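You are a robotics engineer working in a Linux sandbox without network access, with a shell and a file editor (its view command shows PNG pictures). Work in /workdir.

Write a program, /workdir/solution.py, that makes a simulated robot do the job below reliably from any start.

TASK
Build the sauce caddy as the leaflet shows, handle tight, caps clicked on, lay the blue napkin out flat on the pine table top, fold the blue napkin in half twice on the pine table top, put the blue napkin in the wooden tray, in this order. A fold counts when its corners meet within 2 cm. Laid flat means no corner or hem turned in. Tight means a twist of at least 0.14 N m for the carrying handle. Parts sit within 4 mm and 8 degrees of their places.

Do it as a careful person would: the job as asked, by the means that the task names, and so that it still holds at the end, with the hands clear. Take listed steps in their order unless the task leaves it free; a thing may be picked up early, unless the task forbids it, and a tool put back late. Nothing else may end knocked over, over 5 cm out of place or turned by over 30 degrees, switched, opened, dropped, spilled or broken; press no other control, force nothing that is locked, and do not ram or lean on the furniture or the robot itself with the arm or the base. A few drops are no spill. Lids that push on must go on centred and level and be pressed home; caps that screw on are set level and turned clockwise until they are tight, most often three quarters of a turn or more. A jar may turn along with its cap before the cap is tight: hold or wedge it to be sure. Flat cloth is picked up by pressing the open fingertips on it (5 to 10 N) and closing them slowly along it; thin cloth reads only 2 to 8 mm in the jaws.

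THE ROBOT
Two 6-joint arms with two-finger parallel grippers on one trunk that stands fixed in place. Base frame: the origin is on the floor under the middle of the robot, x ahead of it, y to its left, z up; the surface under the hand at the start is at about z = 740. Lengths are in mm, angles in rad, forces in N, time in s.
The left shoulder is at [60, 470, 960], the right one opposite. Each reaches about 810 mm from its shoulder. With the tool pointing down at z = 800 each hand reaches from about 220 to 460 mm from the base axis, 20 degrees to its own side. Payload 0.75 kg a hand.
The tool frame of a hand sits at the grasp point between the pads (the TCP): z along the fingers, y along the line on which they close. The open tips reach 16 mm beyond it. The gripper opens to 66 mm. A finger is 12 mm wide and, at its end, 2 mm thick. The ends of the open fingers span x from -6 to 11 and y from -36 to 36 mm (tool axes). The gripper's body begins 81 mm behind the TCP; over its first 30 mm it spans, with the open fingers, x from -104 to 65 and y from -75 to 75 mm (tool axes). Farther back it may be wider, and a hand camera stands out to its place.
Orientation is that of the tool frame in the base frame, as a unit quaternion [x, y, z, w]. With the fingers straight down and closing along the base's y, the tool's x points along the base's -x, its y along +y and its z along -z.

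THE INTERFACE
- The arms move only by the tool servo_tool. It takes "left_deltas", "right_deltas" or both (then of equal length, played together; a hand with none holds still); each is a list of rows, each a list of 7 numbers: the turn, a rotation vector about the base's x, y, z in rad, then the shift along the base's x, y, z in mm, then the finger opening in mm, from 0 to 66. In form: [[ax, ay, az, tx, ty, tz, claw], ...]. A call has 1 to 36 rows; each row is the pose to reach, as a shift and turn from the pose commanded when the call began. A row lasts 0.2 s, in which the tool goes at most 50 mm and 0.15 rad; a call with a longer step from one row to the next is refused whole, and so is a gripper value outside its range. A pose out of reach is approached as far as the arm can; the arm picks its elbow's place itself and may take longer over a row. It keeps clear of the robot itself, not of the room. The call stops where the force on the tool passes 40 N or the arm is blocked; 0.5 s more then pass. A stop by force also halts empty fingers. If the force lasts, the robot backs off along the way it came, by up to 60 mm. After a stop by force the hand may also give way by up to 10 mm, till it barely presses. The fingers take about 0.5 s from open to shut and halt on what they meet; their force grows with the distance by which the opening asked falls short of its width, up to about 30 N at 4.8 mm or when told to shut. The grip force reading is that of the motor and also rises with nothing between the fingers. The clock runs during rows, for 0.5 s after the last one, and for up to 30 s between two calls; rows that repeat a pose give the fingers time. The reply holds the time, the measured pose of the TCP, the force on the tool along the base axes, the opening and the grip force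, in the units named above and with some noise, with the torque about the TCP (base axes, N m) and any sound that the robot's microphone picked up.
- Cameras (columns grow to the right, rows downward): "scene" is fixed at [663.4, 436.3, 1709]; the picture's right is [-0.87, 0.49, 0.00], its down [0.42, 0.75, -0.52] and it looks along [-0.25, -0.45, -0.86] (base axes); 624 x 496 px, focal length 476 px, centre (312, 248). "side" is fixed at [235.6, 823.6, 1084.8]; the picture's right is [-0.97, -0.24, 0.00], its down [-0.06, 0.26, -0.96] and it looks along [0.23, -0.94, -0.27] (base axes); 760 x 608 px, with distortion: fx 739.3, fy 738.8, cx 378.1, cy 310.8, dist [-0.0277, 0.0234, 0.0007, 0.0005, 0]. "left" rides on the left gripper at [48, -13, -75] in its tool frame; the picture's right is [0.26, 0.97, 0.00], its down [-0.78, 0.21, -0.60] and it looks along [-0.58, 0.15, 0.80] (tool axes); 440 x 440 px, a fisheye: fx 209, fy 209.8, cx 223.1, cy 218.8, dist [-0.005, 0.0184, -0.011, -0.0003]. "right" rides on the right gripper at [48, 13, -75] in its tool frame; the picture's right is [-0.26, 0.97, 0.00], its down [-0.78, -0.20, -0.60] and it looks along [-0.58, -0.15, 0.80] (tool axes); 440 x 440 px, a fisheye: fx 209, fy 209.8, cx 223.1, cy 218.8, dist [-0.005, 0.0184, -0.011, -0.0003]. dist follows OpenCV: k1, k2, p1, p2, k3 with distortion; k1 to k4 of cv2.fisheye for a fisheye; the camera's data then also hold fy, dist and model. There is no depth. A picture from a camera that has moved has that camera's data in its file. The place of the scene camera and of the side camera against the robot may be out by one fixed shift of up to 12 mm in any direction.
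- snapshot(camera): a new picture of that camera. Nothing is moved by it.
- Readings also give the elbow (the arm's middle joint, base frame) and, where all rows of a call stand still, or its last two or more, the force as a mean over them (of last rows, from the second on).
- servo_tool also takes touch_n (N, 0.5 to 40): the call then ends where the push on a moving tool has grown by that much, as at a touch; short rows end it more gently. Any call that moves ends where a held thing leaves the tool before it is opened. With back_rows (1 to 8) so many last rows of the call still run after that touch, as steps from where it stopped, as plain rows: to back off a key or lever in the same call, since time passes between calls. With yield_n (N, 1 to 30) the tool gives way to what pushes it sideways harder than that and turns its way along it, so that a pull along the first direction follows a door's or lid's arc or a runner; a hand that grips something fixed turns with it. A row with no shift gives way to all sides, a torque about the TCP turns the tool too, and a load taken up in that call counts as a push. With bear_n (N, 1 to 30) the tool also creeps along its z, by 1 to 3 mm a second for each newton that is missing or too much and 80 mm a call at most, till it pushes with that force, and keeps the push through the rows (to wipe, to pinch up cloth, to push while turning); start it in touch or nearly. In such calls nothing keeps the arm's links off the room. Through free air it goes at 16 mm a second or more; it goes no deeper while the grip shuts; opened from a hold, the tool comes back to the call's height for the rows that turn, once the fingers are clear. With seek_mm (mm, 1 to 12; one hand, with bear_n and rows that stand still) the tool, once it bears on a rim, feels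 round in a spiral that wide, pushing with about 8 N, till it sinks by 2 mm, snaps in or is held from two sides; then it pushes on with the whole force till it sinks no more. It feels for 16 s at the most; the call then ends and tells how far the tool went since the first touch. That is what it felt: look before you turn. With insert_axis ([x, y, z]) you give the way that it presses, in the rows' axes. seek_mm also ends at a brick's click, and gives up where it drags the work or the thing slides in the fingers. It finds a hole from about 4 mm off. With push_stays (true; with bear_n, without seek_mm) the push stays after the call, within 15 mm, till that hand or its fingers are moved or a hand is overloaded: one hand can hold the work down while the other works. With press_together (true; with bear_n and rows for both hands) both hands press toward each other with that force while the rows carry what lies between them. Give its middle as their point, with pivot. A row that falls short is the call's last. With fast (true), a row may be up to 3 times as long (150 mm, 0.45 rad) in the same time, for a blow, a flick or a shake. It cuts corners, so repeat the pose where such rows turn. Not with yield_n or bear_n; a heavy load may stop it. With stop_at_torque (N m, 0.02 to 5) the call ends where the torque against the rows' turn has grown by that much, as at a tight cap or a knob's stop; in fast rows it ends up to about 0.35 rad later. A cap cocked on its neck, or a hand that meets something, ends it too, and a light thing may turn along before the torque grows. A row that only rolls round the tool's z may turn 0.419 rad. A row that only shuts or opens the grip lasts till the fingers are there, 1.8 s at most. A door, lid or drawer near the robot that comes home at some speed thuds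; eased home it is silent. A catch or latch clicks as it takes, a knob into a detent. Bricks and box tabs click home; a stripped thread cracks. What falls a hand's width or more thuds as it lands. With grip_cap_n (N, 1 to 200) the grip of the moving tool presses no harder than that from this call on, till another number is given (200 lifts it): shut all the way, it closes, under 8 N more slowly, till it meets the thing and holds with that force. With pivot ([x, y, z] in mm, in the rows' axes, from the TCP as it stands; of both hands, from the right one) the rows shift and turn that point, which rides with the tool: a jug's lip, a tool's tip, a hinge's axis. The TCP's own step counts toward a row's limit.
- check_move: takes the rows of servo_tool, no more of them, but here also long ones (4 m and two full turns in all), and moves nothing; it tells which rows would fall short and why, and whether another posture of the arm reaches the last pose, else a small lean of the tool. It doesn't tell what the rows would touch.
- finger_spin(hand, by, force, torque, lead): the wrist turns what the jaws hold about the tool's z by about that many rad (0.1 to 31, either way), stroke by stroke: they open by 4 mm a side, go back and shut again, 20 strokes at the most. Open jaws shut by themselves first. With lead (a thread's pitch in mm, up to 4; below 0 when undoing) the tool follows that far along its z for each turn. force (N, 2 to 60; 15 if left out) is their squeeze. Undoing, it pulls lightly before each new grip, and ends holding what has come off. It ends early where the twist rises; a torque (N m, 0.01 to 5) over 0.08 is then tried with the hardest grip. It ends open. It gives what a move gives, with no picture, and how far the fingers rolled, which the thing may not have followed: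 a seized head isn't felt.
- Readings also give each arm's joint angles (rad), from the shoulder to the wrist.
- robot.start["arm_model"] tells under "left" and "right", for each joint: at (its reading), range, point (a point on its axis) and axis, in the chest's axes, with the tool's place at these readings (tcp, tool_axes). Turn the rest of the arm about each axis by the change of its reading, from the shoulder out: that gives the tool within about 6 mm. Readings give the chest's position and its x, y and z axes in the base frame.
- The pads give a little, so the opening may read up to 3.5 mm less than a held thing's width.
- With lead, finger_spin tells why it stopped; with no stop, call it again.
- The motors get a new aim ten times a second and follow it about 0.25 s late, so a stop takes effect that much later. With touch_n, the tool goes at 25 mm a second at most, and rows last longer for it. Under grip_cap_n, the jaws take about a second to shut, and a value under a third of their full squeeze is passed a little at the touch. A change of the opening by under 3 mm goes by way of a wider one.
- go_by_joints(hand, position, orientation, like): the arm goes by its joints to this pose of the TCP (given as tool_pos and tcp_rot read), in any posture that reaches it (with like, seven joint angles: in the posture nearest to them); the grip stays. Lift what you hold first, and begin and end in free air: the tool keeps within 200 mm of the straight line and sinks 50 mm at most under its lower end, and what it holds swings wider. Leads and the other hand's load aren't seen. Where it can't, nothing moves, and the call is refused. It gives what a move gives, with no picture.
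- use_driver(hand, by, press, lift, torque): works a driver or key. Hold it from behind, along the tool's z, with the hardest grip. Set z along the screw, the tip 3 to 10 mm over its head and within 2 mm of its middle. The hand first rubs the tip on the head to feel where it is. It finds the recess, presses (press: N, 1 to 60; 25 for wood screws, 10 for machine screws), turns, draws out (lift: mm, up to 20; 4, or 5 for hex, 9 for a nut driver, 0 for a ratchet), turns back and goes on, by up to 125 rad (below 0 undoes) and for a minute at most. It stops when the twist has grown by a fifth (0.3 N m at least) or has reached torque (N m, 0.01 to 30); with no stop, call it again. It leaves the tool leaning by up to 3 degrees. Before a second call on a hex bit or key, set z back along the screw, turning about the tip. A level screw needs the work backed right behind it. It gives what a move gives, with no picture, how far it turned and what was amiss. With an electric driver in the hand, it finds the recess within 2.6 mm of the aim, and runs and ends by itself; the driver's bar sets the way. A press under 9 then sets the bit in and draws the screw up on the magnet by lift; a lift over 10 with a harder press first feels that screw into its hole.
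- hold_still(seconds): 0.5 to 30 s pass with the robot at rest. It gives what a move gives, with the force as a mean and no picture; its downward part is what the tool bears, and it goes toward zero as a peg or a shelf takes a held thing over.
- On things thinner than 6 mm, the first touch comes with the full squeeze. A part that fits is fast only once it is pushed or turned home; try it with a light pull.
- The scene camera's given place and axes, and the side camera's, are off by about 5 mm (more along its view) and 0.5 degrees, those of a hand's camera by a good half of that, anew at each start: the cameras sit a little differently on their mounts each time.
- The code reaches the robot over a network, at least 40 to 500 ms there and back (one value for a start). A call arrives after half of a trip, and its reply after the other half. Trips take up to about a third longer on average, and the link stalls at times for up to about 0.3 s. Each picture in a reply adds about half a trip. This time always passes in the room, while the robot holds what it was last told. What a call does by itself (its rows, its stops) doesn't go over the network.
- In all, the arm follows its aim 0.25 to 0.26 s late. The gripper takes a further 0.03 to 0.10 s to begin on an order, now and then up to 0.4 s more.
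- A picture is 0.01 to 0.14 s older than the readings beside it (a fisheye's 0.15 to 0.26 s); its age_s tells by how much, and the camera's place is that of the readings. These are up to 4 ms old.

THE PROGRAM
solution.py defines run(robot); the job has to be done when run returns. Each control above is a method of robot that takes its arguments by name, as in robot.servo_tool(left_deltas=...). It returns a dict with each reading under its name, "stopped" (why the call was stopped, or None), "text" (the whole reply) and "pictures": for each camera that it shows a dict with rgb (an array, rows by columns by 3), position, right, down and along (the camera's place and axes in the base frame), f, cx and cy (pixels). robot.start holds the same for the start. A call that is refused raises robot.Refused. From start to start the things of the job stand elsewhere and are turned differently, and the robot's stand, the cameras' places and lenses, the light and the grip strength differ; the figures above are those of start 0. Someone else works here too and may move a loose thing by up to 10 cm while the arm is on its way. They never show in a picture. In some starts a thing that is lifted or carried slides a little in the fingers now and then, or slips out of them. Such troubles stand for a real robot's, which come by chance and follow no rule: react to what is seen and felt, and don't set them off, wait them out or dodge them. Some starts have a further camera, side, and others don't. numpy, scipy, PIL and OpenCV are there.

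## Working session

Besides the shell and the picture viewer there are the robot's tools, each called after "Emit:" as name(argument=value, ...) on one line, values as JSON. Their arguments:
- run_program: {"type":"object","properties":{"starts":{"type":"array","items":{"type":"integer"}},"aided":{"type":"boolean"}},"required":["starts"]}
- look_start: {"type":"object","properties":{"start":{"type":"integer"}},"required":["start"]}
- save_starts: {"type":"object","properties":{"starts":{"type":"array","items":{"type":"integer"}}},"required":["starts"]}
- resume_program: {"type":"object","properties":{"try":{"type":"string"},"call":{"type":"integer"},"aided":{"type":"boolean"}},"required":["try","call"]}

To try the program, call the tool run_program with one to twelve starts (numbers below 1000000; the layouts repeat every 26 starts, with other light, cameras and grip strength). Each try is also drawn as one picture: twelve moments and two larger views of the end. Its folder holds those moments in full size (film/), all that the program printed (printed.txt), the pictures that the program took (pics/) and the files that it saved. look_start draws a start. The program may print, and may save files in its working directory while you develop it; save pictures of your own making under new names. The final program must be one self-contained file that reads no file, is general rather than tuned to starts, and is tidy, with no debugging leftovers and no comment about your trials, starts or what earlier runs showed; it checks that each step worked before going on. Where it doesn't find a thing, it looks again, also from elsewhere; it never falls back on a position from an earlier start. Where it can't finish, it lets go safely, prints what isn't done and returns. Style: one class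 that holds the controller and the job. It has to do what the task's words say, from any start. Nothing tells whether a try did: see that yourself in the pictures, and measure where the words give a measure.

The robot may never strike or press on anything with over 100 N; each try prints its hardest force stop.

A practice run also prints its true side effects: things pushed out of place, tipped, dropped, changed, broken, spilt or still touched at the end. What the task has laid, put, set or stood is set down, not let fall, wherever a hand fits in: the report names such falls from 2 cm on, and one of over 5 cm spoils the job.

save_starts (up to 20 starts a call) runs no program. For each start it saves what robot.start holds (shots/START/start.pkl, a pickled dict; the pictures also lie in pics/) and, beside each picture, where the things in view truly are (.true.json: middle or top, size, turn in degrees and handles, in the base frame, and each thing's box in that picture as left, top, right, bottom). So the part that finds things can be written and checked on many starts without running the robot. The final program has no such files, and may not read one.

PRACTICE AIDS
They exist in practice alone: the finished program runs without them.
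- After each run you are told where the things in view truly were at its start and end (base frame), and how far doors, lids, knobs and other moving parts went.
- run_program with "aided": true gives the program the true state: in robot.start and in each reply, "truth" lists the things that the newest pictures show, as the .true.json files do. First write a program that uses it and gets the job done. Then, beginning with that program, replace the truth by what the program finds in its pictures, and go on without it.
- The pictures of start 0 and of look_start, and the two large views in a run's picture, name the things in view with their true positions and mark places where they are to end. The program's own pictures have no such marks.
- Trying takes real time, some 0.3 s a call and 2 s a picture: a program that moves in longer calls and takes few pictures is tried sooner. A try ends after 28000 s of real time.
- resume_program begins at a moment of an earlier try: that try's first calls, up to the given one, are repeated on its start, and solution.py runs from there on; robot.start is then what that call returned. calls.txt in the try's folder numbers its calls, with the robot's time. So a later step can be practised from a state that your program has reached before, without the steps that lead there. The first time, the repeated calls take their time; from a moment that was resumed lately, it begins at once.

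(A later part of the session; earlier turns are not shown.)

```bash
cd /workdir; cat src/00* src/10* src/25* src/30*
```

```text
"""Builds the sauce caddy, then spreads the napkin, folds it twice and lays it in the tray.

Lengths are in mm and angles in rad. A pose is a position and a rotation matrix in the base
frame. The arms and cameras are calibrated against the things on the table at the start, and
every thing is looked at again just before and after it is handled.
"""
from itertools import product
from types import SimpleNamespace as Record

import cv2
import numpy as np
from scipy.ndimage import gaussian_filter1d, minimum_filter1d
from scipy.spatial import KDTree
from scipy.spatial.transform import Rotation

UP = np.array([0., 0., 1.])
TABLE = 740.
GAMMA = 1.9

# The robot.
HANDS = ('left', 'right')
SIDE = {'left': 1, 'right': -1}
OTHER = {'left': 'right', 'right': 'left'}
SHOULDER = {hand: np.array([60., 470. * SIDE[hand], 960.]) for hand in HANDS}
UPPER_ARM, CRANK, FOREARM, HAND_LENGTH = 305.94, 0.1974, 300., 199.7
JOINT_LOW = np.array([-2.9, -1.7, 0.52, -2.9, -1.7, -2.9])
JOINT_HIGH = np.array([2.9, 1.205, 2.9, 2.9, 2.08, 2.9])
OPEN, HOVER = 66., 55.
FINGERTIP = np.array([3.7, 0., 16.])
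TILTS = np.array([0, .15, .3, .45, .6, .7, .8, .9, 1., 1.2, 1.45, -.15, -.3, -.5])
# The inner and outer edge of the shut finger on the tool's +y side: (outward along y, tip, root).
FINGER_EDGES = [(-1, (-2.7, .15, 12), (-19.7, 5, -35)), (1, (9.35, 2.85, 12), (14.7, 14.65, -15))]
# The left hand's first views: its place, the spot it points at, its heading. The right mirrors it.
SURVEY = [(330, 540, 1090, 430, 440, -.3), (500, 600, 1040, 520, 420, -1.4),
          (540, 340, 1020, 530, 290, -2.2), (390, 380, 980, 400, 240, -.4),
          (320, 230, 1110, 450, 170, -.2), (400, 50, 1050, 500, -20, -.5),
          (410, 100, 990, 450, 190, 1.), (470, 310, 1010, 620, 300, 0.)]

# The things. Round ones are given by their outline, as (radius, height) from the foot up.
PROFILE = {
    'bottle': [(20.5, 0), (22.5, 2), (22.5, 72), (12, 83), (12, 93.5), (10.5, 95)],
    'cap': [(15.6, 0), (15.8, 14), (5, 15), (2.3, 32)],
    'salt': [(20.5, 0), (22.5, 2), (22.5, 69), (17, 74.5), (8, 76)],
    'handle': [(12, 0), (12, 12), (6, 13), (6, 114), (10, 114), (15, 120), (15, 136), (10, 142)],
}
CYLINDERS = {'bottle': [(22.5, 0, 78), (12, 78, 95)], 'cap': [(16, 0, 14), (5, 14, 32)],
             'salt': [(22.5, 0, 76)], 'handle': [(12, 0, 12), (6, 12, 114), (15, 114, 142)]}
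# Where each part is gripped: the height on it, that point's place in the tool frame, the width there.
GRASP = {'bottle': (90., (3, 0, 11), 24.), 'cap': (8., (3, 0, 11), 32.),
         'salt': (62., (3, 0, 9), 45.), 'handle': (128., (0, 0, 4), 30.)}
BOX = {'caddy': (68., 68., 28.), 'tray': (110., 110., 22.), 'table': (350., 700., 0.)}
WELL_OFFSET, WELL_RADIUS, WELL_FLOOR = 36., 23.4, 8.
CAP_SEAT = 84.
NAPKIN, LIP = 300., 30.
LEAFLET_HALF, LEAFLET_LEAN, LEAFLET_HEIGHT, LEAFLET_DEPTH = 210., 152., 265., 193.
SAUCES = ('green', 'yellow', 'red')
# The leaflet's plan, seen from above with the caddy's brass plate toward -y.
WELL_OF = {'red': (-1, 1), 'yellow': (1, 1), 'green': (-1, -1), 'white': (1, -1)}


# ---------------------------------------------------------------- geometry

def rot_x(angle):
    c, s = np.cos(angle), np.sin(angle)
    return np.array([[1., 0, 0], [0, c, -s], [0, s, c]])


def rot_y(angle):
    c, s = np.cos(angle), np.sin(angle)
    return np.array([[c, 0, s], [0, 1., 0], [-s, 0, c]])


def rot_z(angle):
    c, s = np.cos(angle), np.sin(angle)
    return np.array([[c, -s, 0], [s, c, 0], [0, 0, 1.]])


def turn(vector):
    return cv2.Rodrigues(np.array(vector, float))[0]


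def turn_vector(rot):
    return Rotation.from_matrix(rot).as_rotvec()


def norm(v):
    return np.linalg.norm(v, axis=-1)


def unit(v):
    return v / (norm(v)[..., None] + 1e-9)


def bearing(v):
    return np.arctan2(v[1], v[0])


def wrap(angle, period=2 * np.pi):
    return (angle + period / 2) % period - period / 2


def least_turned(rot, former):
    """Of the four rotations in which a square looks the same, the nearest to the former one."""
    return rot_z(wrap(bearing((rot @ former.T)[:, 0]), np.pi / 2)) @ former


def at_height(point, z):
    return np.array([point[0], point[1], z], float)


def compose(a, b):
    return a[0] + a[1] @ b[0], a[1] @ b[1]


def invert(pose):
    return -pose[0] @ pose[1], pose[1].T


def ring(radius, z, count):
    angle = np.arange(count) * 2 * np.pi / count
    return np.c_[radius * np.cos(angle), radius * np.sin(angle), np.full(count, float(z))]


def grid(centre, half_x, half_y, step):
    x, y = np.meshgrid(np.arange(-half_x, half_x + .1, step), np.arange(-half_y, half_y + .1, step))
    return np.c_[x.ravel(), y.ravel(), np.zeros(x.size)] + centre


def pointing(heading, tilt=0., spin=0.):
    """A tool that points down, tilted toward the heading, then spun about its own z."""
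    return rot_z(heading) @ rot_y(np.pi - tilt) @ rot_z(spin)


def aimed(direction, heading):
    """A tool that points along the direction, with its camera looking toward the heading."""
    z = unit(direction)
    y = unit(np.cross(rot_z(heading)[:, 0], z))
    return np.c_[np.cross(y, z), y, z]


def arm_frames(hand, q):
    """Elbow, wrist and tool rotation at the joint angles q."""
    sign = -SIDE[hand]
    upper = rot_z(sign * q[0]) @ rot_y(q[1] + CRANK)
    fore = upper @ rot_y(q[2] - CRANK)
    elbow = SHOULDER[hand] + upper[:, 2] * UPPER_ARM
    rot = fore @ rot_z(sign * q[3]) @ rot_y(q[4]) @ rot_z(sign * q[5])
    return elbow, elbow + fore[:, 2] * FOREARM, rot


def forward(hand, q):
    _, wrist, rot = arm_frames(hand, q)
    return wrist + rot[:, 2] * HAND_LENGTH, rot


def inverse(hand, pos, rot, roll=0.):
    """Joint angles for a pose, the forearm's nearest to roll; beyond reach, the stretched arm's."""
    sign = -SIDE[hand]
    wrist = pos - rot[:, 2] * HAND_LENGTH - SHOULDER[hand]
    span = norm(wrist)
    heading, pitch = bearing(wrist), np.arccos(wrist[2] / span)
    excess = UPPER_ARM ** 2 - FOREARM ** 2
    upper = pitch - np.arccos(min(1., (span ** 2 + excess) / (2 * UPPER_ARM * span)))
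    fore = pitch + np.arccos(np.clip((span ** 2 - excess) / (2 * FOREARM * span), -1, 1))
    m = (rot_z(heading) @ rot_y(fore)).T @ rot
    bend = 1 if np.cos(sign * np.arctan2(m[1, 2], m[0, 2]) - roll) > 0 else -1
    return np.array([sign * heading, upper - CRANK, fore - upper + CRANK,
                     sign * bearing(bend * m[:, 2]), bend * np.arccos(np.clip(m[2, 2], -1, 1)),
                     sign * np.arctan2(bend * m[2, 1], -bend * m[2, 0])])


def within_limits(q):
    return ((q > JOINT_LOW) & (q < JOINT_HIGH)).all(-1)


def between(a, b, count):
    """Evenly spaced poses after a, up to b."""
    swing = turn_vector(b[1] @ a[1].T)
    return [(a[0] + (b[0] - a[0]) * t, turn(swing * t) @ a[1])
            for t in np.arange(1, count + 1) / count]



# ---------------------------------------------------------------- the napkin's shape

def cloth_at(views, points):
    """Which points look like cloth in all the views that can tell."""
    cloth = bare = 0
    for view in views:
        pixels = project(view, points)
        weight = sample(view.real, pixels) * view.focal[0] / norm(points - view.pos)
        cloth += weight * sample(view.maps['cloth'], pixels)
        bare += weight * sample(view.maps['bare'], pixels)
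    return cloth > len(views) * bare + .1


def cloth_outline(views, centre, half_x, half_y, step):
    """The largest patch of cloth on a level, as points 1 mm apart that run anticlockwise."""
    points = grid(centre, half_x, half_y, step).reshape(-1, int(2 * half_x / step) + 1, 3)
    mask = cv2.morphologyEx(cloth_at(views, points).astype(np.uint8), cv2.MORPH_OPEN, np.ones((3, 3)))
    contours, _ = cv2.findContours(mask, cv2.RETR_EXTERNAL, cv2.CHAIN_APPROX_NONE)
    contour = max(contours, key=cv2.contourArea, default=None)
    if contour is None or cv2.contourArea(contour) * step ** 2 < 600:
        return None
    edge = gaussian_filter1d(points[contour[::-1, 0, 1], contour[::-1, 0, 0]], 1, axis=0, mode='wrap')
    run = np.cumsum(norm(edge - np.roll(edge, 1, 0)))
    return np.transpose([np.interp(np.arange(run[-1]), run, axis, period=run[-1]) for axis in edge.T])


def area(outline):
    return np.cross(outline, np.roll(outline, -1, 0))[:, 2].sum() / 2


def edge_line(run):
    """A point on the straight line through a run of points, and its direction along the run."""
    dx, dy, x, y = cv2.fitLine(run[:, :2].astype(np.float32), cv2.DIST_HUBER, 0, .01, .01).ravel()
    direction = np.array([dx, dy, 0.])
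    return np.array([x, y, run[0, 2]]), direction * np.sign((run[-1] - run[0]) @ direction)


def crossing(line, other):
    return line[0] + line[1] * (np.cross(other[0] - line[0], other[1])[2]
                                / (np.cross(line[1], other[1])[2] + 1e-9))


def corners_of(outline):
    """The outline's salient corners, anticlockwise."""
    ahead, behind = np.roll(outline, -24, 0) - outline, np.roll(outline, 24, 0) - outline
    angles = (bearing(behind.T) - bearing(ahead.T)) % (2 * np.pi)
    corners = []
    for index in np.flatnonzero((angles < 2.6) & (angles == minimum_filter1d(angles, 41, mode='wrap'))):
        first, second = [edge_line(outline[(index + sign * np.arange(8, 45)) % len(outline)])
                         for sign in (1, -1)]
        pos = crossing(first, second)
        blunt = norm(outline[index] - pos)
        angle = (bearing(second[1]) - bearing(first[1])) % (2 * np.pi)
        corners.append(Record(index=index, pos=pos if blunt < 7 else outline[index], angle=angle,
                              inward=rot_z(angle / 2) @ first[1], blunt=blunt))
    return corners


def quadrangle(outline):
    """Where the four straight sides that fit an outline meet, anticlockwise."""
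    box = cv2.boxPoints(cv2.minAreaRect(outline[:, :2].astype(np.float32)))
    ends = sorted(norm(outline[:, :2] - corner).argmin() for corner in box)
    sides = [edge_line(outline[np.linspace(a, b, 60)[6:-6].astype(int) % len(outline)])
             for a, b in zip(ends, [*ends[1:], ends[0] + len(outline)])]
    return np.array([crossing(sides[k - 1], sides[k]) for k in range(4)])


def hem_of(corners, outward):
    """The side that faces this way, as a thing whose frame lies at its middle with x outward."""
    along = np.roll(corners, -1, 0) - corners
    k = (unit(np.cross(along, UP)) @ outward).argmax()
    return Record(name='hem', kind='hem', colour='cloth', half=norm(along[k]) / 2,
                  pos=corners[k] + along[k] / 2, rot=rot_z(bearing(along[k]) - np.pi / 2))


# ---------------------------------------------------------------- room to move

def hand_spheres(hand, gap):
    """Spheres (x, y, z, radius) that cover the gripper, in the tool frame."""
    spheres = [(-12, 0, -112, 34), (-75, 0, -116, 28), (-97, 0, -116, 28), (0, 0, -150, 42),
               (0, 0, -200, 45), (53, -13 * SIDE[hand], -84, 17), (-20, 0, -92, 16), (20, 0, -92, 16)]
    spheres += [(0, y, -85, 23) for y in np.linspace(-60, 60, 7)]
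    for z, y, radius, xs in ((12, 1, 4, (0, 7)), (0, 4.5, 5, (-3, 3, 8)), (-14, 8.5, 7, (-6, 8)),
                             (-29, 14, 11, (-9, 12)), (-48, 17, 13, (-13, 16)), (-66, 17, 13, (-14, 14))):
        spheres += [(x, side * (gap / 2 + y), z, radius) for x in xs for side in (-1, 1)]
    return np.array(spheres, float)


def thing_spheres(thing):
    if thing.kind == 'caddy':
        return np.c_[grid(UP * 22, 50, 50, 25), np.full(25, 22)]
    return np.array([(0, 0, z, radius) for radius, low, high in CYLINDERS[thing.kind]
                     for z in np.linspace(low + radius, max(low + radius, high - radius / 2), 4)])


def block_distance(excess):
    return norm(np.maximum(excess, 0)) + np.minimum(excess.max(-1), 0)


def distance_to(thing, points):
    local = (points - thing.pos) @ thing.rot
    x, y, z = np.moveaxis(local, -1, 0)
    if thing.kind == 'table':
        return BOX['table'][0] - x
    if thing.kind == 'leaflet':
        face = (z * LEAFLET_LEAN - x * LEAFLET_HEIGHT) / np.hypot(LEAFLET_LEAN, LEAFLET_HEIGHT)
        depth = np.max([face, x - LEAFLET_DEPTH, z - LEAFLET_HEIGHT], 0)
        return block_distance(np.stack([depth, abs(y) - LEAFLET_HALF], -1)) - 8
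    if thing.kind == 'tray':
        half, _, top = BOX['tray']
        return block_distance(np.stack([abs(np.maximum(abs(x), abs(y)) - half + 3) - 3, z - top], -1))
    if thing.kind == 'caddy':
        return block_distance(abs(local) - BOX['caddy'])
    return np.min([block_distance(np.stack([np.hypot(x, y) - radius, np.maximum(low - z, z - high)], -1))
                   for radius, low, high in CYLINDERS[thing.kind]], 0)


def hull_points(thing):
    if thing.kind in BOX:
        local = np.vstack([grid(UP * z, 1, 1, .5) for z in (0, 1)]) * BOX[thing.kind]
    else:
        local = np.vstack([ring(radius, z, 12) for radius, z in PROFILE[thing.kind]])
    return local @ thing.rot.T + thing.pos


def raised(pose, height):
    return pose[0] + UP * height, pose[1]


def pinch_pose(point, rot):
    """The tool's pose with its fingertips on the table."""
    return at_height(point, TABLE + 5 * abs(rot[2, 0])) - rot @ FINGERTIP, rot


def grasp_on(kind, pose, heading, tilt):
    """The tool's pose for gripping a round thing that has this pose."""
    height, between_pads, _ = GRASP[kind]
    rot = pointing(heading, tilt)
    return compose(pose, (UP * height - rot @ between_pads, rot))

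cat: 'src/00*': No such file or directory
```

```bash
cd /workdir; cat src/85*; cat dev/cx.py
```

```text
    # ------------------------------------------------------------ handling cloth

    def fingertips(self, hand):
        pos, rot = self.tool(hand)
        return pos + rot @ FINGERTIP

    def leaning(self, hand, point, rot):
        """The tool's pose with its fingertips at a point, leaning out as far as reach demands."""
        axis = unit(np.cross(point - SHOULDER[hand], UP))
        for lean in np.arange(0, 1.2, .04):
            leant = turn(axis * lean) @ rot
            pose = point - leant @ FINGERTIP, leant
            q = self.joints_for(hand, pose)
            if q[1] < JOINT_HIGH[1] - .01 and q[2] > JOINT_LOW[2] + .15:
                break
        return pose

    def lead(self, ways, speed=.6, **options):
        """Leads the fingertips of one hand or both along ways of (point, rotation)."""
        tracks = {}
        for hand, way in ways.items():
            start = (self.fingertips(hand), self.tool(hand)[1])
            tracks[hand] = self.line(hand, [self.leaning(hand, *pose) for a, b in zip([start, *way], way)
                                            for pose in between(a, b, 3)])
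        return self.follow(tracks, speed, **options)

    def holds(self, hands):
        return all(self.gap(hand) > .7 for hand in hands)

    def view_napkin(self, near):
        """The napkin's outline, as the fixed camera and both hands see it from above."""
        tracks = {}
        for hand in HANDS:
            place = np.array([min(near[0], 400.), near[1] + 230 * SIDE[hand], TABLE + 240])
            self.arms[hand].gap = OPEN
            tracks[hand] = self.swing(hand, self.leaning(hand, place, pointing(-1.4 * SIDE[hand], .55)))
        self.follow(tracks, rest=2)
        views = [self.look_past_arms(name) for name in ('scene', *HANDS)]
        outline = cloth_outline(views, at_height(near, TABLE + 2), 300, 450, 2)
        self.draw('view', views, outline)
        return outline

    def look_past_arms(self, name):
        """A view in which the arms and the caddy are masked."""
        view = self.isolate(self.look(name), self.things['table'])
        for hand in set(HANDS) - {name}:
            centres, radii = self.arm_spheres(hand, [self.joints(hand)])
            sizes = (radii + 12) * view.focal[0] / norm(centres[0] - view.pos)
            for pixel, size in zip(np.clip(project(view, centres[0]), -2000, 2000), sizes):
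                for mask in (view.free, view.real):
                    cv2.circle(mask, pixel.astype(int).tolist(), int(size) + 1, 0, -1)
        return view

    def pinch_options(self, hand, spot):
        """Costs and poses for pinching up a ridge at a spot, the best first."""
        poses, penalties = [], []
        for step, tilt in product(range(24), (0, .15, .3, .5, .7, .9, -.15, -.3, -.5)):
            rot = pointing(bearing(spot.along) + step * np.pi / 12, tilt)
            poses.append(pinch_pose(spot.pos, rot))
            penalties.append(spot.strict * abs(wrap(step * np.pi / 12, np.pi)) + 1.5 * abs(tilt))
            penalties[-1] += 5 * ramp(abs(self.joints_for(hand, poses[-1])[5]), 1.6, 2.6)
        cost = self.awkwardness(hand, poses, spot.width, HOVER) + penalties
        return [(cost[i], poses[i]) for i in np.argsort(cost)[:25] if np.isfinite(cost[i])]

    def pinch_poses(self, spots):
        """The cost of pinching these spots, one for each hand named, and the poses for it."""
        best = (np.inf, None)
        for choice in product(*[self.pinch_options(hand, spot) for hand, spot in spots.items()]):
            cost, poses = sum(c[0] for c in choice), dict(zip(spots, (c[1] for c in choice)))
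            if cost < best[0] and len(spots) == 2:
                (a, size_a), (b, size_b) = [self.arm_spheres(hand, [self.joints_for(hand, pose)], OPEN)
                                            for hand, pose in poses.items()]
                room = (norm(a[0][:, None] - b[0]) - size_a[:, None] - size_b).min()
                cost += 3 * np.exp(-room / 15) if room > 8 else np.inf
            if cost < best[0]:
                best = (cost, poses)
        return best

    def pinch(self, spots):
        """Pinches the cloth up at these spots, from just above; tells whether all hands hold it."""
        for hand, spot in spots.items():
            self.settle(hand, raised(pinch_pose(spot.pos, spot.rot), 9), 2.)
        bearing_down = dict(bear_n=5, insert_axis=[0, 0, -1])
        self.stay(spots, 8, **bearing_down)
        self.hang('pressed')
        self.slide_fingers(spots, 0., **bearing_down)
        self.follow({hand: self.line(hand, [raised(self.tool(hand), 15)]) for hand in spots}, .3, rest=1)
        return self.holds(spots)

    def hover(self, spots):
        """Brings the hands to just above their spots; gives their views from there."""
        _, poses = self.pinch_poses(spots)
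        if poses is None:
            raise RuntimeError('no hand can get at the napkin')
        for hand, spot in spots.items():
            self.arms[hand].gap, spot.rot = spot.width, poses[hand][1]
        self.follow({hand: self.swing(hand, self.overhead(hand, pose, TABLE + 130))
                     for hand, pose in poses.items()})
        self.follow({hand: self.line(hand, [raised(pose, 45)]) for hand, pose in poses.items()}, .6, rest=2)
        return [self.look_past_arms(hand) for hand in spots]

    def release(self, hands):
        self.slide_fingers(hands, 40.)
        self.lead({hand: [(self.fingertips(hand) + UP * 110, self.tool(hand)[1])] for hand in hands})

    def trail(self, hand, centre):
        """Lets the cloth hang from one hand, and draws it out along the table."""
        rot = pointing(-1.3 * SIDE[hand])
        x = centre[0] - 50

        def way(*stations):
            return {hand: [(np.array([x, centre[1] + y * SIDE[hand], TABLE + z]), rot) for y, z in stations]}

        self.lead({hand: [(self.fingertips(hand) + UP * 150, self.tool(hand)[1])]}, 1.)
        self.lead(way((-150, 400)), 1., rest=3)
        self.lead(way((40, 290), (280, 30), (300, 8)), rest=1)

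    def spread(self, centre, depth, sense=1):
        """Lets the cloth hang taut between both hands, and lays it out toward the robot."""
        chord = self.fingertips('left') - self.fingertips('right')
        rots = {hand: pointing(bearing(self.tool(hand)[1][:, 1]) - bearing(chord)) for hand in HANDS}

        def ways(*stations):
            span = norm(self.fingertips('left') - self.fingertips('right'))
            return {hand: [(centre + (sense * x, SIDE[hand] * span / 2, z), rots[hand]) for x, z in stations]
                    for hand in HANDS}

        self.lead({hand: [(self.fingertips(hand) + UP * 120, self.tool(hand)[1])] for hand in HANDS})
        self.lead(ways((0, depth + 60)), rest=2)
        self.hang('up')
        for hand in HANDS:
            self.stay([hand], 16, bear_n=3, insert_axis=[0, SIDE[hand], 0])
            self.hang('taut')
        self.lead(ways((185, depth + 30)), rest=4)
        self.lead(ways((175, depth), (90, depth - 35), (-110, 20), (-125, 6)), rest=1)
        self.hang('laid')

    def measure_hem(self, views, hem):
        return self.measure(views, hem, [0, 0, .05, 15, 15, 0], reaches=(22, 14, 8, 5))

    def take_hem(self, hem, offsets):
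        """Pinches a hem up, with each hand at its offset from the middle."""
        def spot(offset):
            return hem.pos + hem.rot @ (22 - LIP, offset, 0)

        spots = {hand: Record(pos=spot(offset), along=hem.rot[:, 1], width=44., strict=9)
                 for hand, offset in offsets.items()}
        self.measure_hem(self.hover(spots), hem)
        for hand, offset in offsets.items():
            spots[hand].pos = spot(offset)
        return self.pinch(spots)

    def fold(self, corners, toward, hands, lift):
        """Lays the napkin's one hem on the other, which faces this way."""
        moving, target = hem_of(corners, -toward), hem_of(corners, toward)
        offsets = {hand: SIDE[hand] * (moving.half - 14) * (len(hands) - 1) for hand in hands}
        if not self.take_hem(moving, offsets):
            return False
        target.pos = target.pos + moving.rot[:, 0] * 18
        starts = {hand: at_height(self.fingertips(hand), TABLE) for hand in hands}
        rots = {hand: pointing(bearing(self.tool(hand)[1][:, 1]) - np.pi / 2) for hand in hands}

        def ways(*stations):
            ends = {hand: at_height(target.pos + target.rot @ (-LIP, -offset, 0), TABLE)
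                    for hand, offset in offsets.items()}
            return {hand: [(starts[hand] + (ends[hand] - starts[hand]) * share + UP * z, rots[hand])
                           for share, z in stations] for hand in hands}

        self.lead(ways((.2, 50), (.4, 90), (.55, 102), (.7, 90)), .4, rest=2)
        self.hang('peak')
        self.measure_hem([self.look_past_arms(name) for name in ('scene', *hands)], target)
        self.lead(ways((.87, 55), (.97, 22)), .4, rest=1)
        self.hang('near')
        for _ in range(2):
            self.lead(ways((1, lift)), .3, rest=1)
        self.hang('down')
        self.slide_fingers(hands, 14.)
        self.hang('open')
        self.lead(ways((1.2, lift)), .2)
        self.lead(ways((1.2, 90)))
        return True
# cloth experiment helpers, exec'd in the dev wrapper
def nap(tag='',cams=('scene',)):
    vs=[job.look(c) for c in cams if c in job.cameras];t=job.truth('blue napkin')
    job.say('NAP',tag,np.array(t['own_corners']).astype(int).tolist(),t.get('lies_open'),t.get('top_z'),'gaps',job.gap('left'),job.gap('right'))
    return np.array(t['own_corners'],float)
def rows(gaps,**k):
    r=job.call('servo_tool',**k,**{h+'_deltas':[[0]*6+[float(x)] for x in g] for h,g in gaps.items()})
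    for h,g in gaps.items():job.arms[h].gap=float(g[-1])
    return r
def tip(p,rot,z=None):
    c=min([np.array([-1.5,0,16]),np.array([9,0,16])],key=lambda c:(rot@c)[2]) if abs(rot[2,0])>.05 else np.array([3.7,0,16])
    return at_height(p,p[2] if z is None else TABLE+z)-rot@c,rot
def pinch(h,p,rot,w=36,z=4,force=6,go=True):
    job.arms[h].gap=w
    if go:job.travel(h,tip(p,rot,z+45))
    job.settle(h,tip(p,rot,z+8),2.)
    job.move(h,tip(p,rot,-1),speed=.15,touch_n=8)
    job.press(h,force,6)
    a=job.tool(h)[0];job.look(h)
    rows({h:list(np.linspace(w,0,int(w/4)+1))+[0,0,0]},bear_n=force,insert_axis=[0,0,-1])
    job.say('pinch',h,(a-tip(p,rot,0)[0]).round(1),(job.tool(h)[0]-tip(p,rot,0)[0]).round(1),job.gap(h));job.look(h)
def both(ways,speed=.5,**k):
    return job.follow({h:job.line(h,w) for h,w in ways.items()},speed,**k)
_cnt=[0]
def top(tag,cams=('scene','left','right'),views=None):
    vs=views or [job.look(c) for c in cams]
    o=cloth_outline(vs,np.array([420,0,TABLE+2.]),260,500,2)
    job.draw(tag,vs,o)
    return o

def held(*hs):
    if min(job.gap(h) for h in hs)<.4: raise RuntimeError('lost')

def sweep(spots,force=5,asym=1.):
    for h,s in spots.items():job.settle(h,raised(pinch_pose(s.pos,s.rot),9),2.)
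    k=dict(bear_n=force,insert_axis=[0,0,-1])
    job.stay(spots,8,**k);job.hang('pressed')
    for h in spots:job.look(h)
    job.slide_fingers(spots,0.,{h:s.inward*asym for h,s in spots.items()},**k);job.hang('shut')
    job.follow({h:job.line(h,[raised(job.tool(h),15)]) for h in spots},.3,rest=1)
    for h in spots:job.look(h)
    return job.holds(spots)
def fold1(Q,lip=45,w=52,lean=.6,lift=10,yaw=1.57,asym=1.,gap=14.):
    X=np.array([1.,0,0]);moving,target=hem_of(Q,X),hem_of(Q,-X)
    m=lip/2**.5;half=moving.half
    def S():
        r={}
        for h in HANDS:
            inw=moving.rot@unit(np.array([-1.,-SIDE[h],0]))
            r[h]=Record(pos=moving.pos+moving.rot@(-m,SIDE[h]*(half-m),0)-inw*w/2,along=np.cross(UP,inw),inward=inw,width=float(w),strict=9)
        return r
    spots=S();job.measure_hem(job.hover(spots),moving)
    for h,s in S().items():spots[h].pos=s.pos
    assert sweep(spots,asym=asym)
    st={h:at_height(job.fingertips(h),TABLE) for h in HANDS}
    hd={h:bearing(job.tool(h)[1][:,1])-np.pi/2 for h in HANDS}
    out={h:rot_z(-SIDE[h]*yaw)@spots[h].inward for h in HANDS}
    def end(h):return at_height(target.pos+target.rot@(-m,-SIDE[h]*(half-m),0),TABLE)
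    def R(h,t,l):return turn(np.cross(UP,out[h])*l)@pointing(hd[h]-SIDE[h]*yaw*t)
    def W(*s):return {h:[(st[h]+(end(h)-st[h])*t+UP*z,R(h,t,l*lean)) for t,z,l in s] for h in HANDS}
    job.lead(W((.2,50,0),(.4,88,0),(.55,98,.1),(.7,88,.4)),.4,rest=2);job.hang('peak')
    job.measure_hem([job.look_past_arms(n) for n in ('scene',*HANDS)],target)
    job.lead(W((.87,55,.8),(.97,24,1)),.4,rest=1);job.hang('near')
    for _ in range(2):job.lead(W((1,lift,1)),.3,rest=1)
    job.hang('down')
    job.slide_fingers(HANDS,gap,out);job.hang('open')
    for h in HANDS:job.look(h)
    job.lead({h:[(at_height(job.fingertips(h)+out[h]*(lip+15),TABLE+lift+gap/2*np.sin(lean)+3),R(h,1,lean))] for h in HANDS},.25);job.hang('off')
    job.lead({h:[(job.fingertips(h)+UP*90,R(h,1,lean))] for h in HANDS})
def tipof(v,near,out):
    o=cloth_outline([v],at_height(near,TABLE+2),60,60,1)
    o=o[abs((o-near)@np.cross(UP,out))<14]
    return o[((o-near)@out).argmax()]
def liptest(P,OUT,lips,asym=1.,force=5):
    for lip in lips:
        w=lip+10.
        spots={h:Record(pos=P[h]+OUT[h]*(w/2-lip),along=np.cross(UP,OUT[h]),inward=-OUT[h],width=50.,strict=9) for h in P}
        if lip==lips[0]:vs=job.hover(spots);R={h:s.rot for h,s in spots.items()}
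        else:vs=[job.look_past_arms(h) for h in P]
        for (h,s),v in zip(spots.items(),vs):
            P[h]=tipof(v,P[h],OUT[h]);s.pos=P[h]+OUT[h]*(w/2-lip);s.rot=R[h];job.arms[h].gap=w
        job.say('LIP',lip,{h:p.round() for h,p in P.items()})
        sweep(spots,force,asym)
        job.lead({h:[(job.fingertips(h)+UP*25-OUT[h]*5,job.tool(h)[1])] for h in P},rest=1);job.hang('up')
        job.lead({h:[(at_height(job.fingertips(h)+OUT[h]*5,TABLE+6),job.tool(h)[1])] for h in P},rest=1)
        job.slide_fingers(list(P),50.)
        job.lead({h:[(job.fingertips(h)+UP*45,job.tool(h)[1])] for h in P},rest=2);job.hang('off')
def foldh(Q,u,offs,lip=27,lean=.35,lift=12,gap=30.,dip=0.,peak=100,over=0.,stroke=0,force=5):
    u=np.array(u,float);moving,target=hem_of(Q,-u),hem_of(Q,u);H=list(offs);w=lip+10.
    def S():return {h:Record(pos=moving.pos+moving.rot@(w/2-lip,o,0),along=moving.rot[:,1],inward=-moving.rot[:,0],width=w,strict=9) for h,o in offs.items()}
    spots=S();job.measure_hem(job.hover(spots),moving)
    for h,s in S().items():spots[h].pos=s.pos;spots[h].rot=turn(moving.rot[:,1]*dip)@spots[h].rot;job.say(h,spots[h].rot[:,2],job.joints(h))
    assert sweep(spots,force)
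    st={h:at_height(job.fingertips(h),TABLE) for h in H};R0={h:job.tool(h)[1] for h in H}
    def end(h):return at_height(target.pos+target.rot@(over-lip,-offs[h],0),TABLE)
    def R(h,l):return turn(np.cross(UP,u)*l)@R0[h]
    def W(*s):return {h:[(st[h]+(end(h)-st[h])*t+UP*z,R(h,l*lean)) for t,z,l in s] for h in H}
    job.lead(W((.2,.5*peak,0),(.4,.88*peak,0),(.55,peak,.2),(.7,.9*peak,.6)),.4,rest=2);job.hang('peak')
    job.measure_hem([job.look_past_arms(n) for n in ('scene',*H)],target)
    job.lead(W((.87,58,.9),(.98,28,1)),.4,rest=1);job.hang('near')
    for _ in range(2):job.lead(W((1,lift,1)),.3,rest=1)
    job.hang('down')
    job.slide_fingers(H,gap,{h:-u for h in H});job.hang('open')
    for h in H:job.look(h)
    job.lead({h:[(job.fingertips(h)+UP*70,R(h,lean/2))] for h in H},.3);job.hang('off')
def VQ(c):
    Q=quadrangle(job.view_napkin(np.array([*c,TABLE])));job.say(Q[:,:2].round().tolist());job.look('side');return Q
def foldr(Q,u,offs,end,w=50.,force=8,lean=.3,lift=10,top=140,shift=0.):
    u=np.array(u,float);a,b=hem_of(Q,-u),hem_of(Q,u);H=list(offs);c=(a.pos+b.pos)/2;d=unit(b.pos-a.pos);al=np.cross(d,UP)
    spots={h:Record(pos=c+al*o+d*shift,along=al,inward=d,width=w,strict=9) for h,o in offs.items()}
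    vs=job.hover(spots)
    for h,s in spots.items():job.say(h,s.pos,s.rot[:,2],job.joints(h))
    assert sweep(spots,force,0.)
    job.hang('held')
    st={h:at_height(job.fingertips(h),TABLE) for h in H};R0={h:pointing(bearing(job.tool(h)[1][:,1])-np.pi/2) for h in H}
    e=np.array([*end,TABLE])-at_height(c,TABLE)
    def R(h,l):return turn(np.cross(UP,u)*l)@R0[h]
    def W(*s):return {h:[(st[h]+e+u*t+UP*z,R(h,l*lean)) for t,z,l in s] for h in H}
    job.lead({h:[(st[h]+UP*(top+10),R0[h])] for h in H},.4,rest=2);job.hang('up')
    job.lead(W((-200,top+10,0)),.4,rest=3);job.hang('back')
    job.lead(W((-150,top-25,0),(-90,top-65,.5)),.4,rest=1);job.hang('half')
    job.lead(W((-15,25,1),(0,lift,1)),.4,rest=1);job.hang('down')
    job.slide_fingers(H,40.);job.hang('open')
    job.lead({h:[(job.fingertips(h)+UP*90,R(h,lean/2))] for h in H},.3)
def bal(tag,H):
    job.say(tag,*[(h[0],'roll %.2f'%np.degrees(job.tool(h)[1][2,1]),'M %.2f'%(job.tool(h)[1][:,0]@job.reading[h+'_moment']),'F',job.reading[h+'_ft_force'],job.fingertips(h).round(1).tolist()) for h in H])
def sweep(spots,force=5,asym=1.):
    for h,s in spots.items():job.settle(h,raised(pinch_pose(s.pos,s.rot),7),2.)
    k=dict(bear_n=force,insert_axis=[0,0,-1])
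    job.stay(spots,6,**k);bal('p',spots)
    for _ in range(2):
        st={}
        for h in spots:
            y=job.tool(h)[1][:,1];st[h]=[(np.zeros(3),turn(np.cross(UP,y)*(y[2]-spots[h].rot[2,1])))]*3
        job.send(st,**k);bal('l',spots)
    job.hang('pressed')
    job.slide_fingers(spots,0.,{h:s.inward*asym for h,s in spots.items()},**k);bal('s',spots);job.hang('shut')
    job.follow({h:job.line(h,[raised(job.tool(h),15)]) for h in spots},.3,rest=1)
    for h in spots:job.look(h)
    return job.holds(spots)
def ridgetest(Q,u,offs,w=50.,force=8,shift=0):
    u=np.array(u,float);a,b=hem_of(Q,-u),hem_of(Q,u);H=list(offs);c=(a.pos+b.pos)/2;d=unit(b.pos-a.pos);al=unit(a.rot[:,1]-b.rot[:,1])
    spots={h:Record(pos=c+al*o+d*shift,along=al,inward=d,width=w,strict=9) for h,o in offs.items()}
    job.hover(spots);sweep(spots,force,0.)
    job.lead({h:[(job.fingertips(h)+UP*40,job.tool(h)[1])] for h in H},rest=1);job.hang('up')
    C=np.array(job.truth('blue napkin')['own_corners'])
    job.say('LEN',*[(h,norm(C-job.fingertips(h)).round()) for h in H])
    job.lead({h:[(at_height(job.fingertips(h),TABLE+5),job.tool(h)[1])] for h in H},rest=1)
    job.slide_fingers(H,66.);job.hang('open')
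    job.lead({h:[(job.fingertips(h)+UP*60,job.tool(h)[1])] for h in H})
def iron(P,OUT,lean=.08,force=4):
    spots={h:Record(pos=P[h]+OUT[h]*16,along=np.cross(UP,OUT[h]),width=50.,strict=9) for h in P}
    _,poses=job.pinch_poses(spots)
    R={h:turn(np.cross(OUT[h],UP)*lean)@poses[h][1] for h in P}
    for h in P:job.arms[h].gap=1.
    job.follow({h:job.swing(h,raised(pinch_pose(P[h],R[h]),55)) for h in P},rest=1)
    for h in P:job.settle(h,raised(pinch_pose(P[h],R[h]),9),2.5)
    k=dict(bear_n=force,insert_axis=[0,0,-1])
    job.stay(P,6,**k);job.hang('pin')
    job.slide_fingers(P,66.,{h:-OUT[h] for h in P},**k);bal('i',P);job.hang('ironed')
    job.lead({h:[(job.fingertips(h)+UP*55,R[h])] for h in P},.4,rest=1);job.hang('off')
A=lambda *a:np.array(a,float)
def totray(Q,out,h='right',lip=30,off=0.):
    sp=hem_of(Q,out);w=lip+14.
    def S():return Record(pos=sp.pos+sp.rot@(w/2-lip,off,0),along=sp.rot[:,1],inward=-sp.rot[:,0],width=w,strict=9)
    spots={h:S()};job.measure_hem(job.hover(spots),sp);spots[h].pos=S().pos;spots[h].rot=turn(sp.rot[:,1]*.05)@spots[h].rot
    assert sweep(spots,5)
    T=job.things['tray'];R0=job.tool(h)[1];opts=[]
    for k in range(4):
        u=(T.rot@rot_z(k*np.pi/2))[:,0];R=rot_z(bearing(u)-bearing(sp.rot[:,0]))@R0
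        q=job.joints_for(h,job.leaning(h,T.pos+u*45,R));opts.append((abs(q[5])+abs(q[5]-job.joints(h)[5]),k,u,R))
    _,_,u,R=min(opts);job.say(u,T.pos)
    def W(*s):return {h:[(T.pos+u*t+np.cross(UP,u)*off+UP*z,R) for t,z in s]}
    job.lead({h:[(job.fingertips(h)+UP*60,R0),(job.fingertips(h)+UP*165,R0)]},.4,rest=2);job.hang('up')
    job.lead(W((-105,170)),.5,rest=3);job.hang('over')
    job.lead(W((-90,135),(-55,100)),.3,rest=1);job.hang('touch')
    job.lead(W((-5,65),(28,25),(32,14)),.3,rest=1);job.hang('down')
    job.slide_fingers([h],30.,{h:-u});job.hang('open')
    job.lead({h:[(job.fingertips(h)+UP*100,R)]},.4)
def dragtray(Q,out,h='right',lip=40,z=45):
    sp=hem_of(Q,out);w=lip+14.
    def S():return Record(pos=sp.pos+sp.rot@(w/2-lip,0,0),along=sp.rot[:,1],inward=-sp.rot[:,0],width=w,strict=9)
    spots={h:S()};job.measure_hem(job.hover(spots),sp);spots[h].pos=S().pos;spots[h].rot=turn(sp.rot[:,1]*.05)@spots[h].rot
    assert sweep(spots,5)
    T=job.things['tray'];R0=job.tool(h)[1];p0=at_height(job.fingertips(h),TABLE);d0=sp.rot[:,0]
    u=least_turned(T.rot,rot_z(bearing(T.pos-p0)))[:,0];p1=T.pos-u*70;L=norm(p1-p0)/3
    C=np.array([p0,p0+d0*L,p1-u*L,p1]);t=np.linspace(0,1,9)[1:,None]
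    P=np.hstack([(1-t)**3,3*t*(1-t)**2,3*t*t*(1-t),t**3])@C;D=np.hstack([(1-t)**2,2*t*(1-t),t*t])@np.diff(C,axis=0)
    R=lambda d:rot_z(bearing(d)-bearing(d0))@R0
    job.lead({h:[(p+UP*z,R(d)) for p,d in zip(P,D)]},.4,rest=1);job.hang('rim')
    job.lead({h:[(T.pos+UP*z,R(u))]},.3,rest=1);job.hang('mid')
    job.lead({h:[(T.pos+u*30+UP*(z-15),R(u)),(T.pos+u*38+UP*14,R(u))]},.3,rest=1);job.hang('down')
    job.slide_fingers([h],30.,{h:-u});job.hang('open')
    job.lead({h:[(job.fingertips(h)+UP*100,R(u))]},.4)
```

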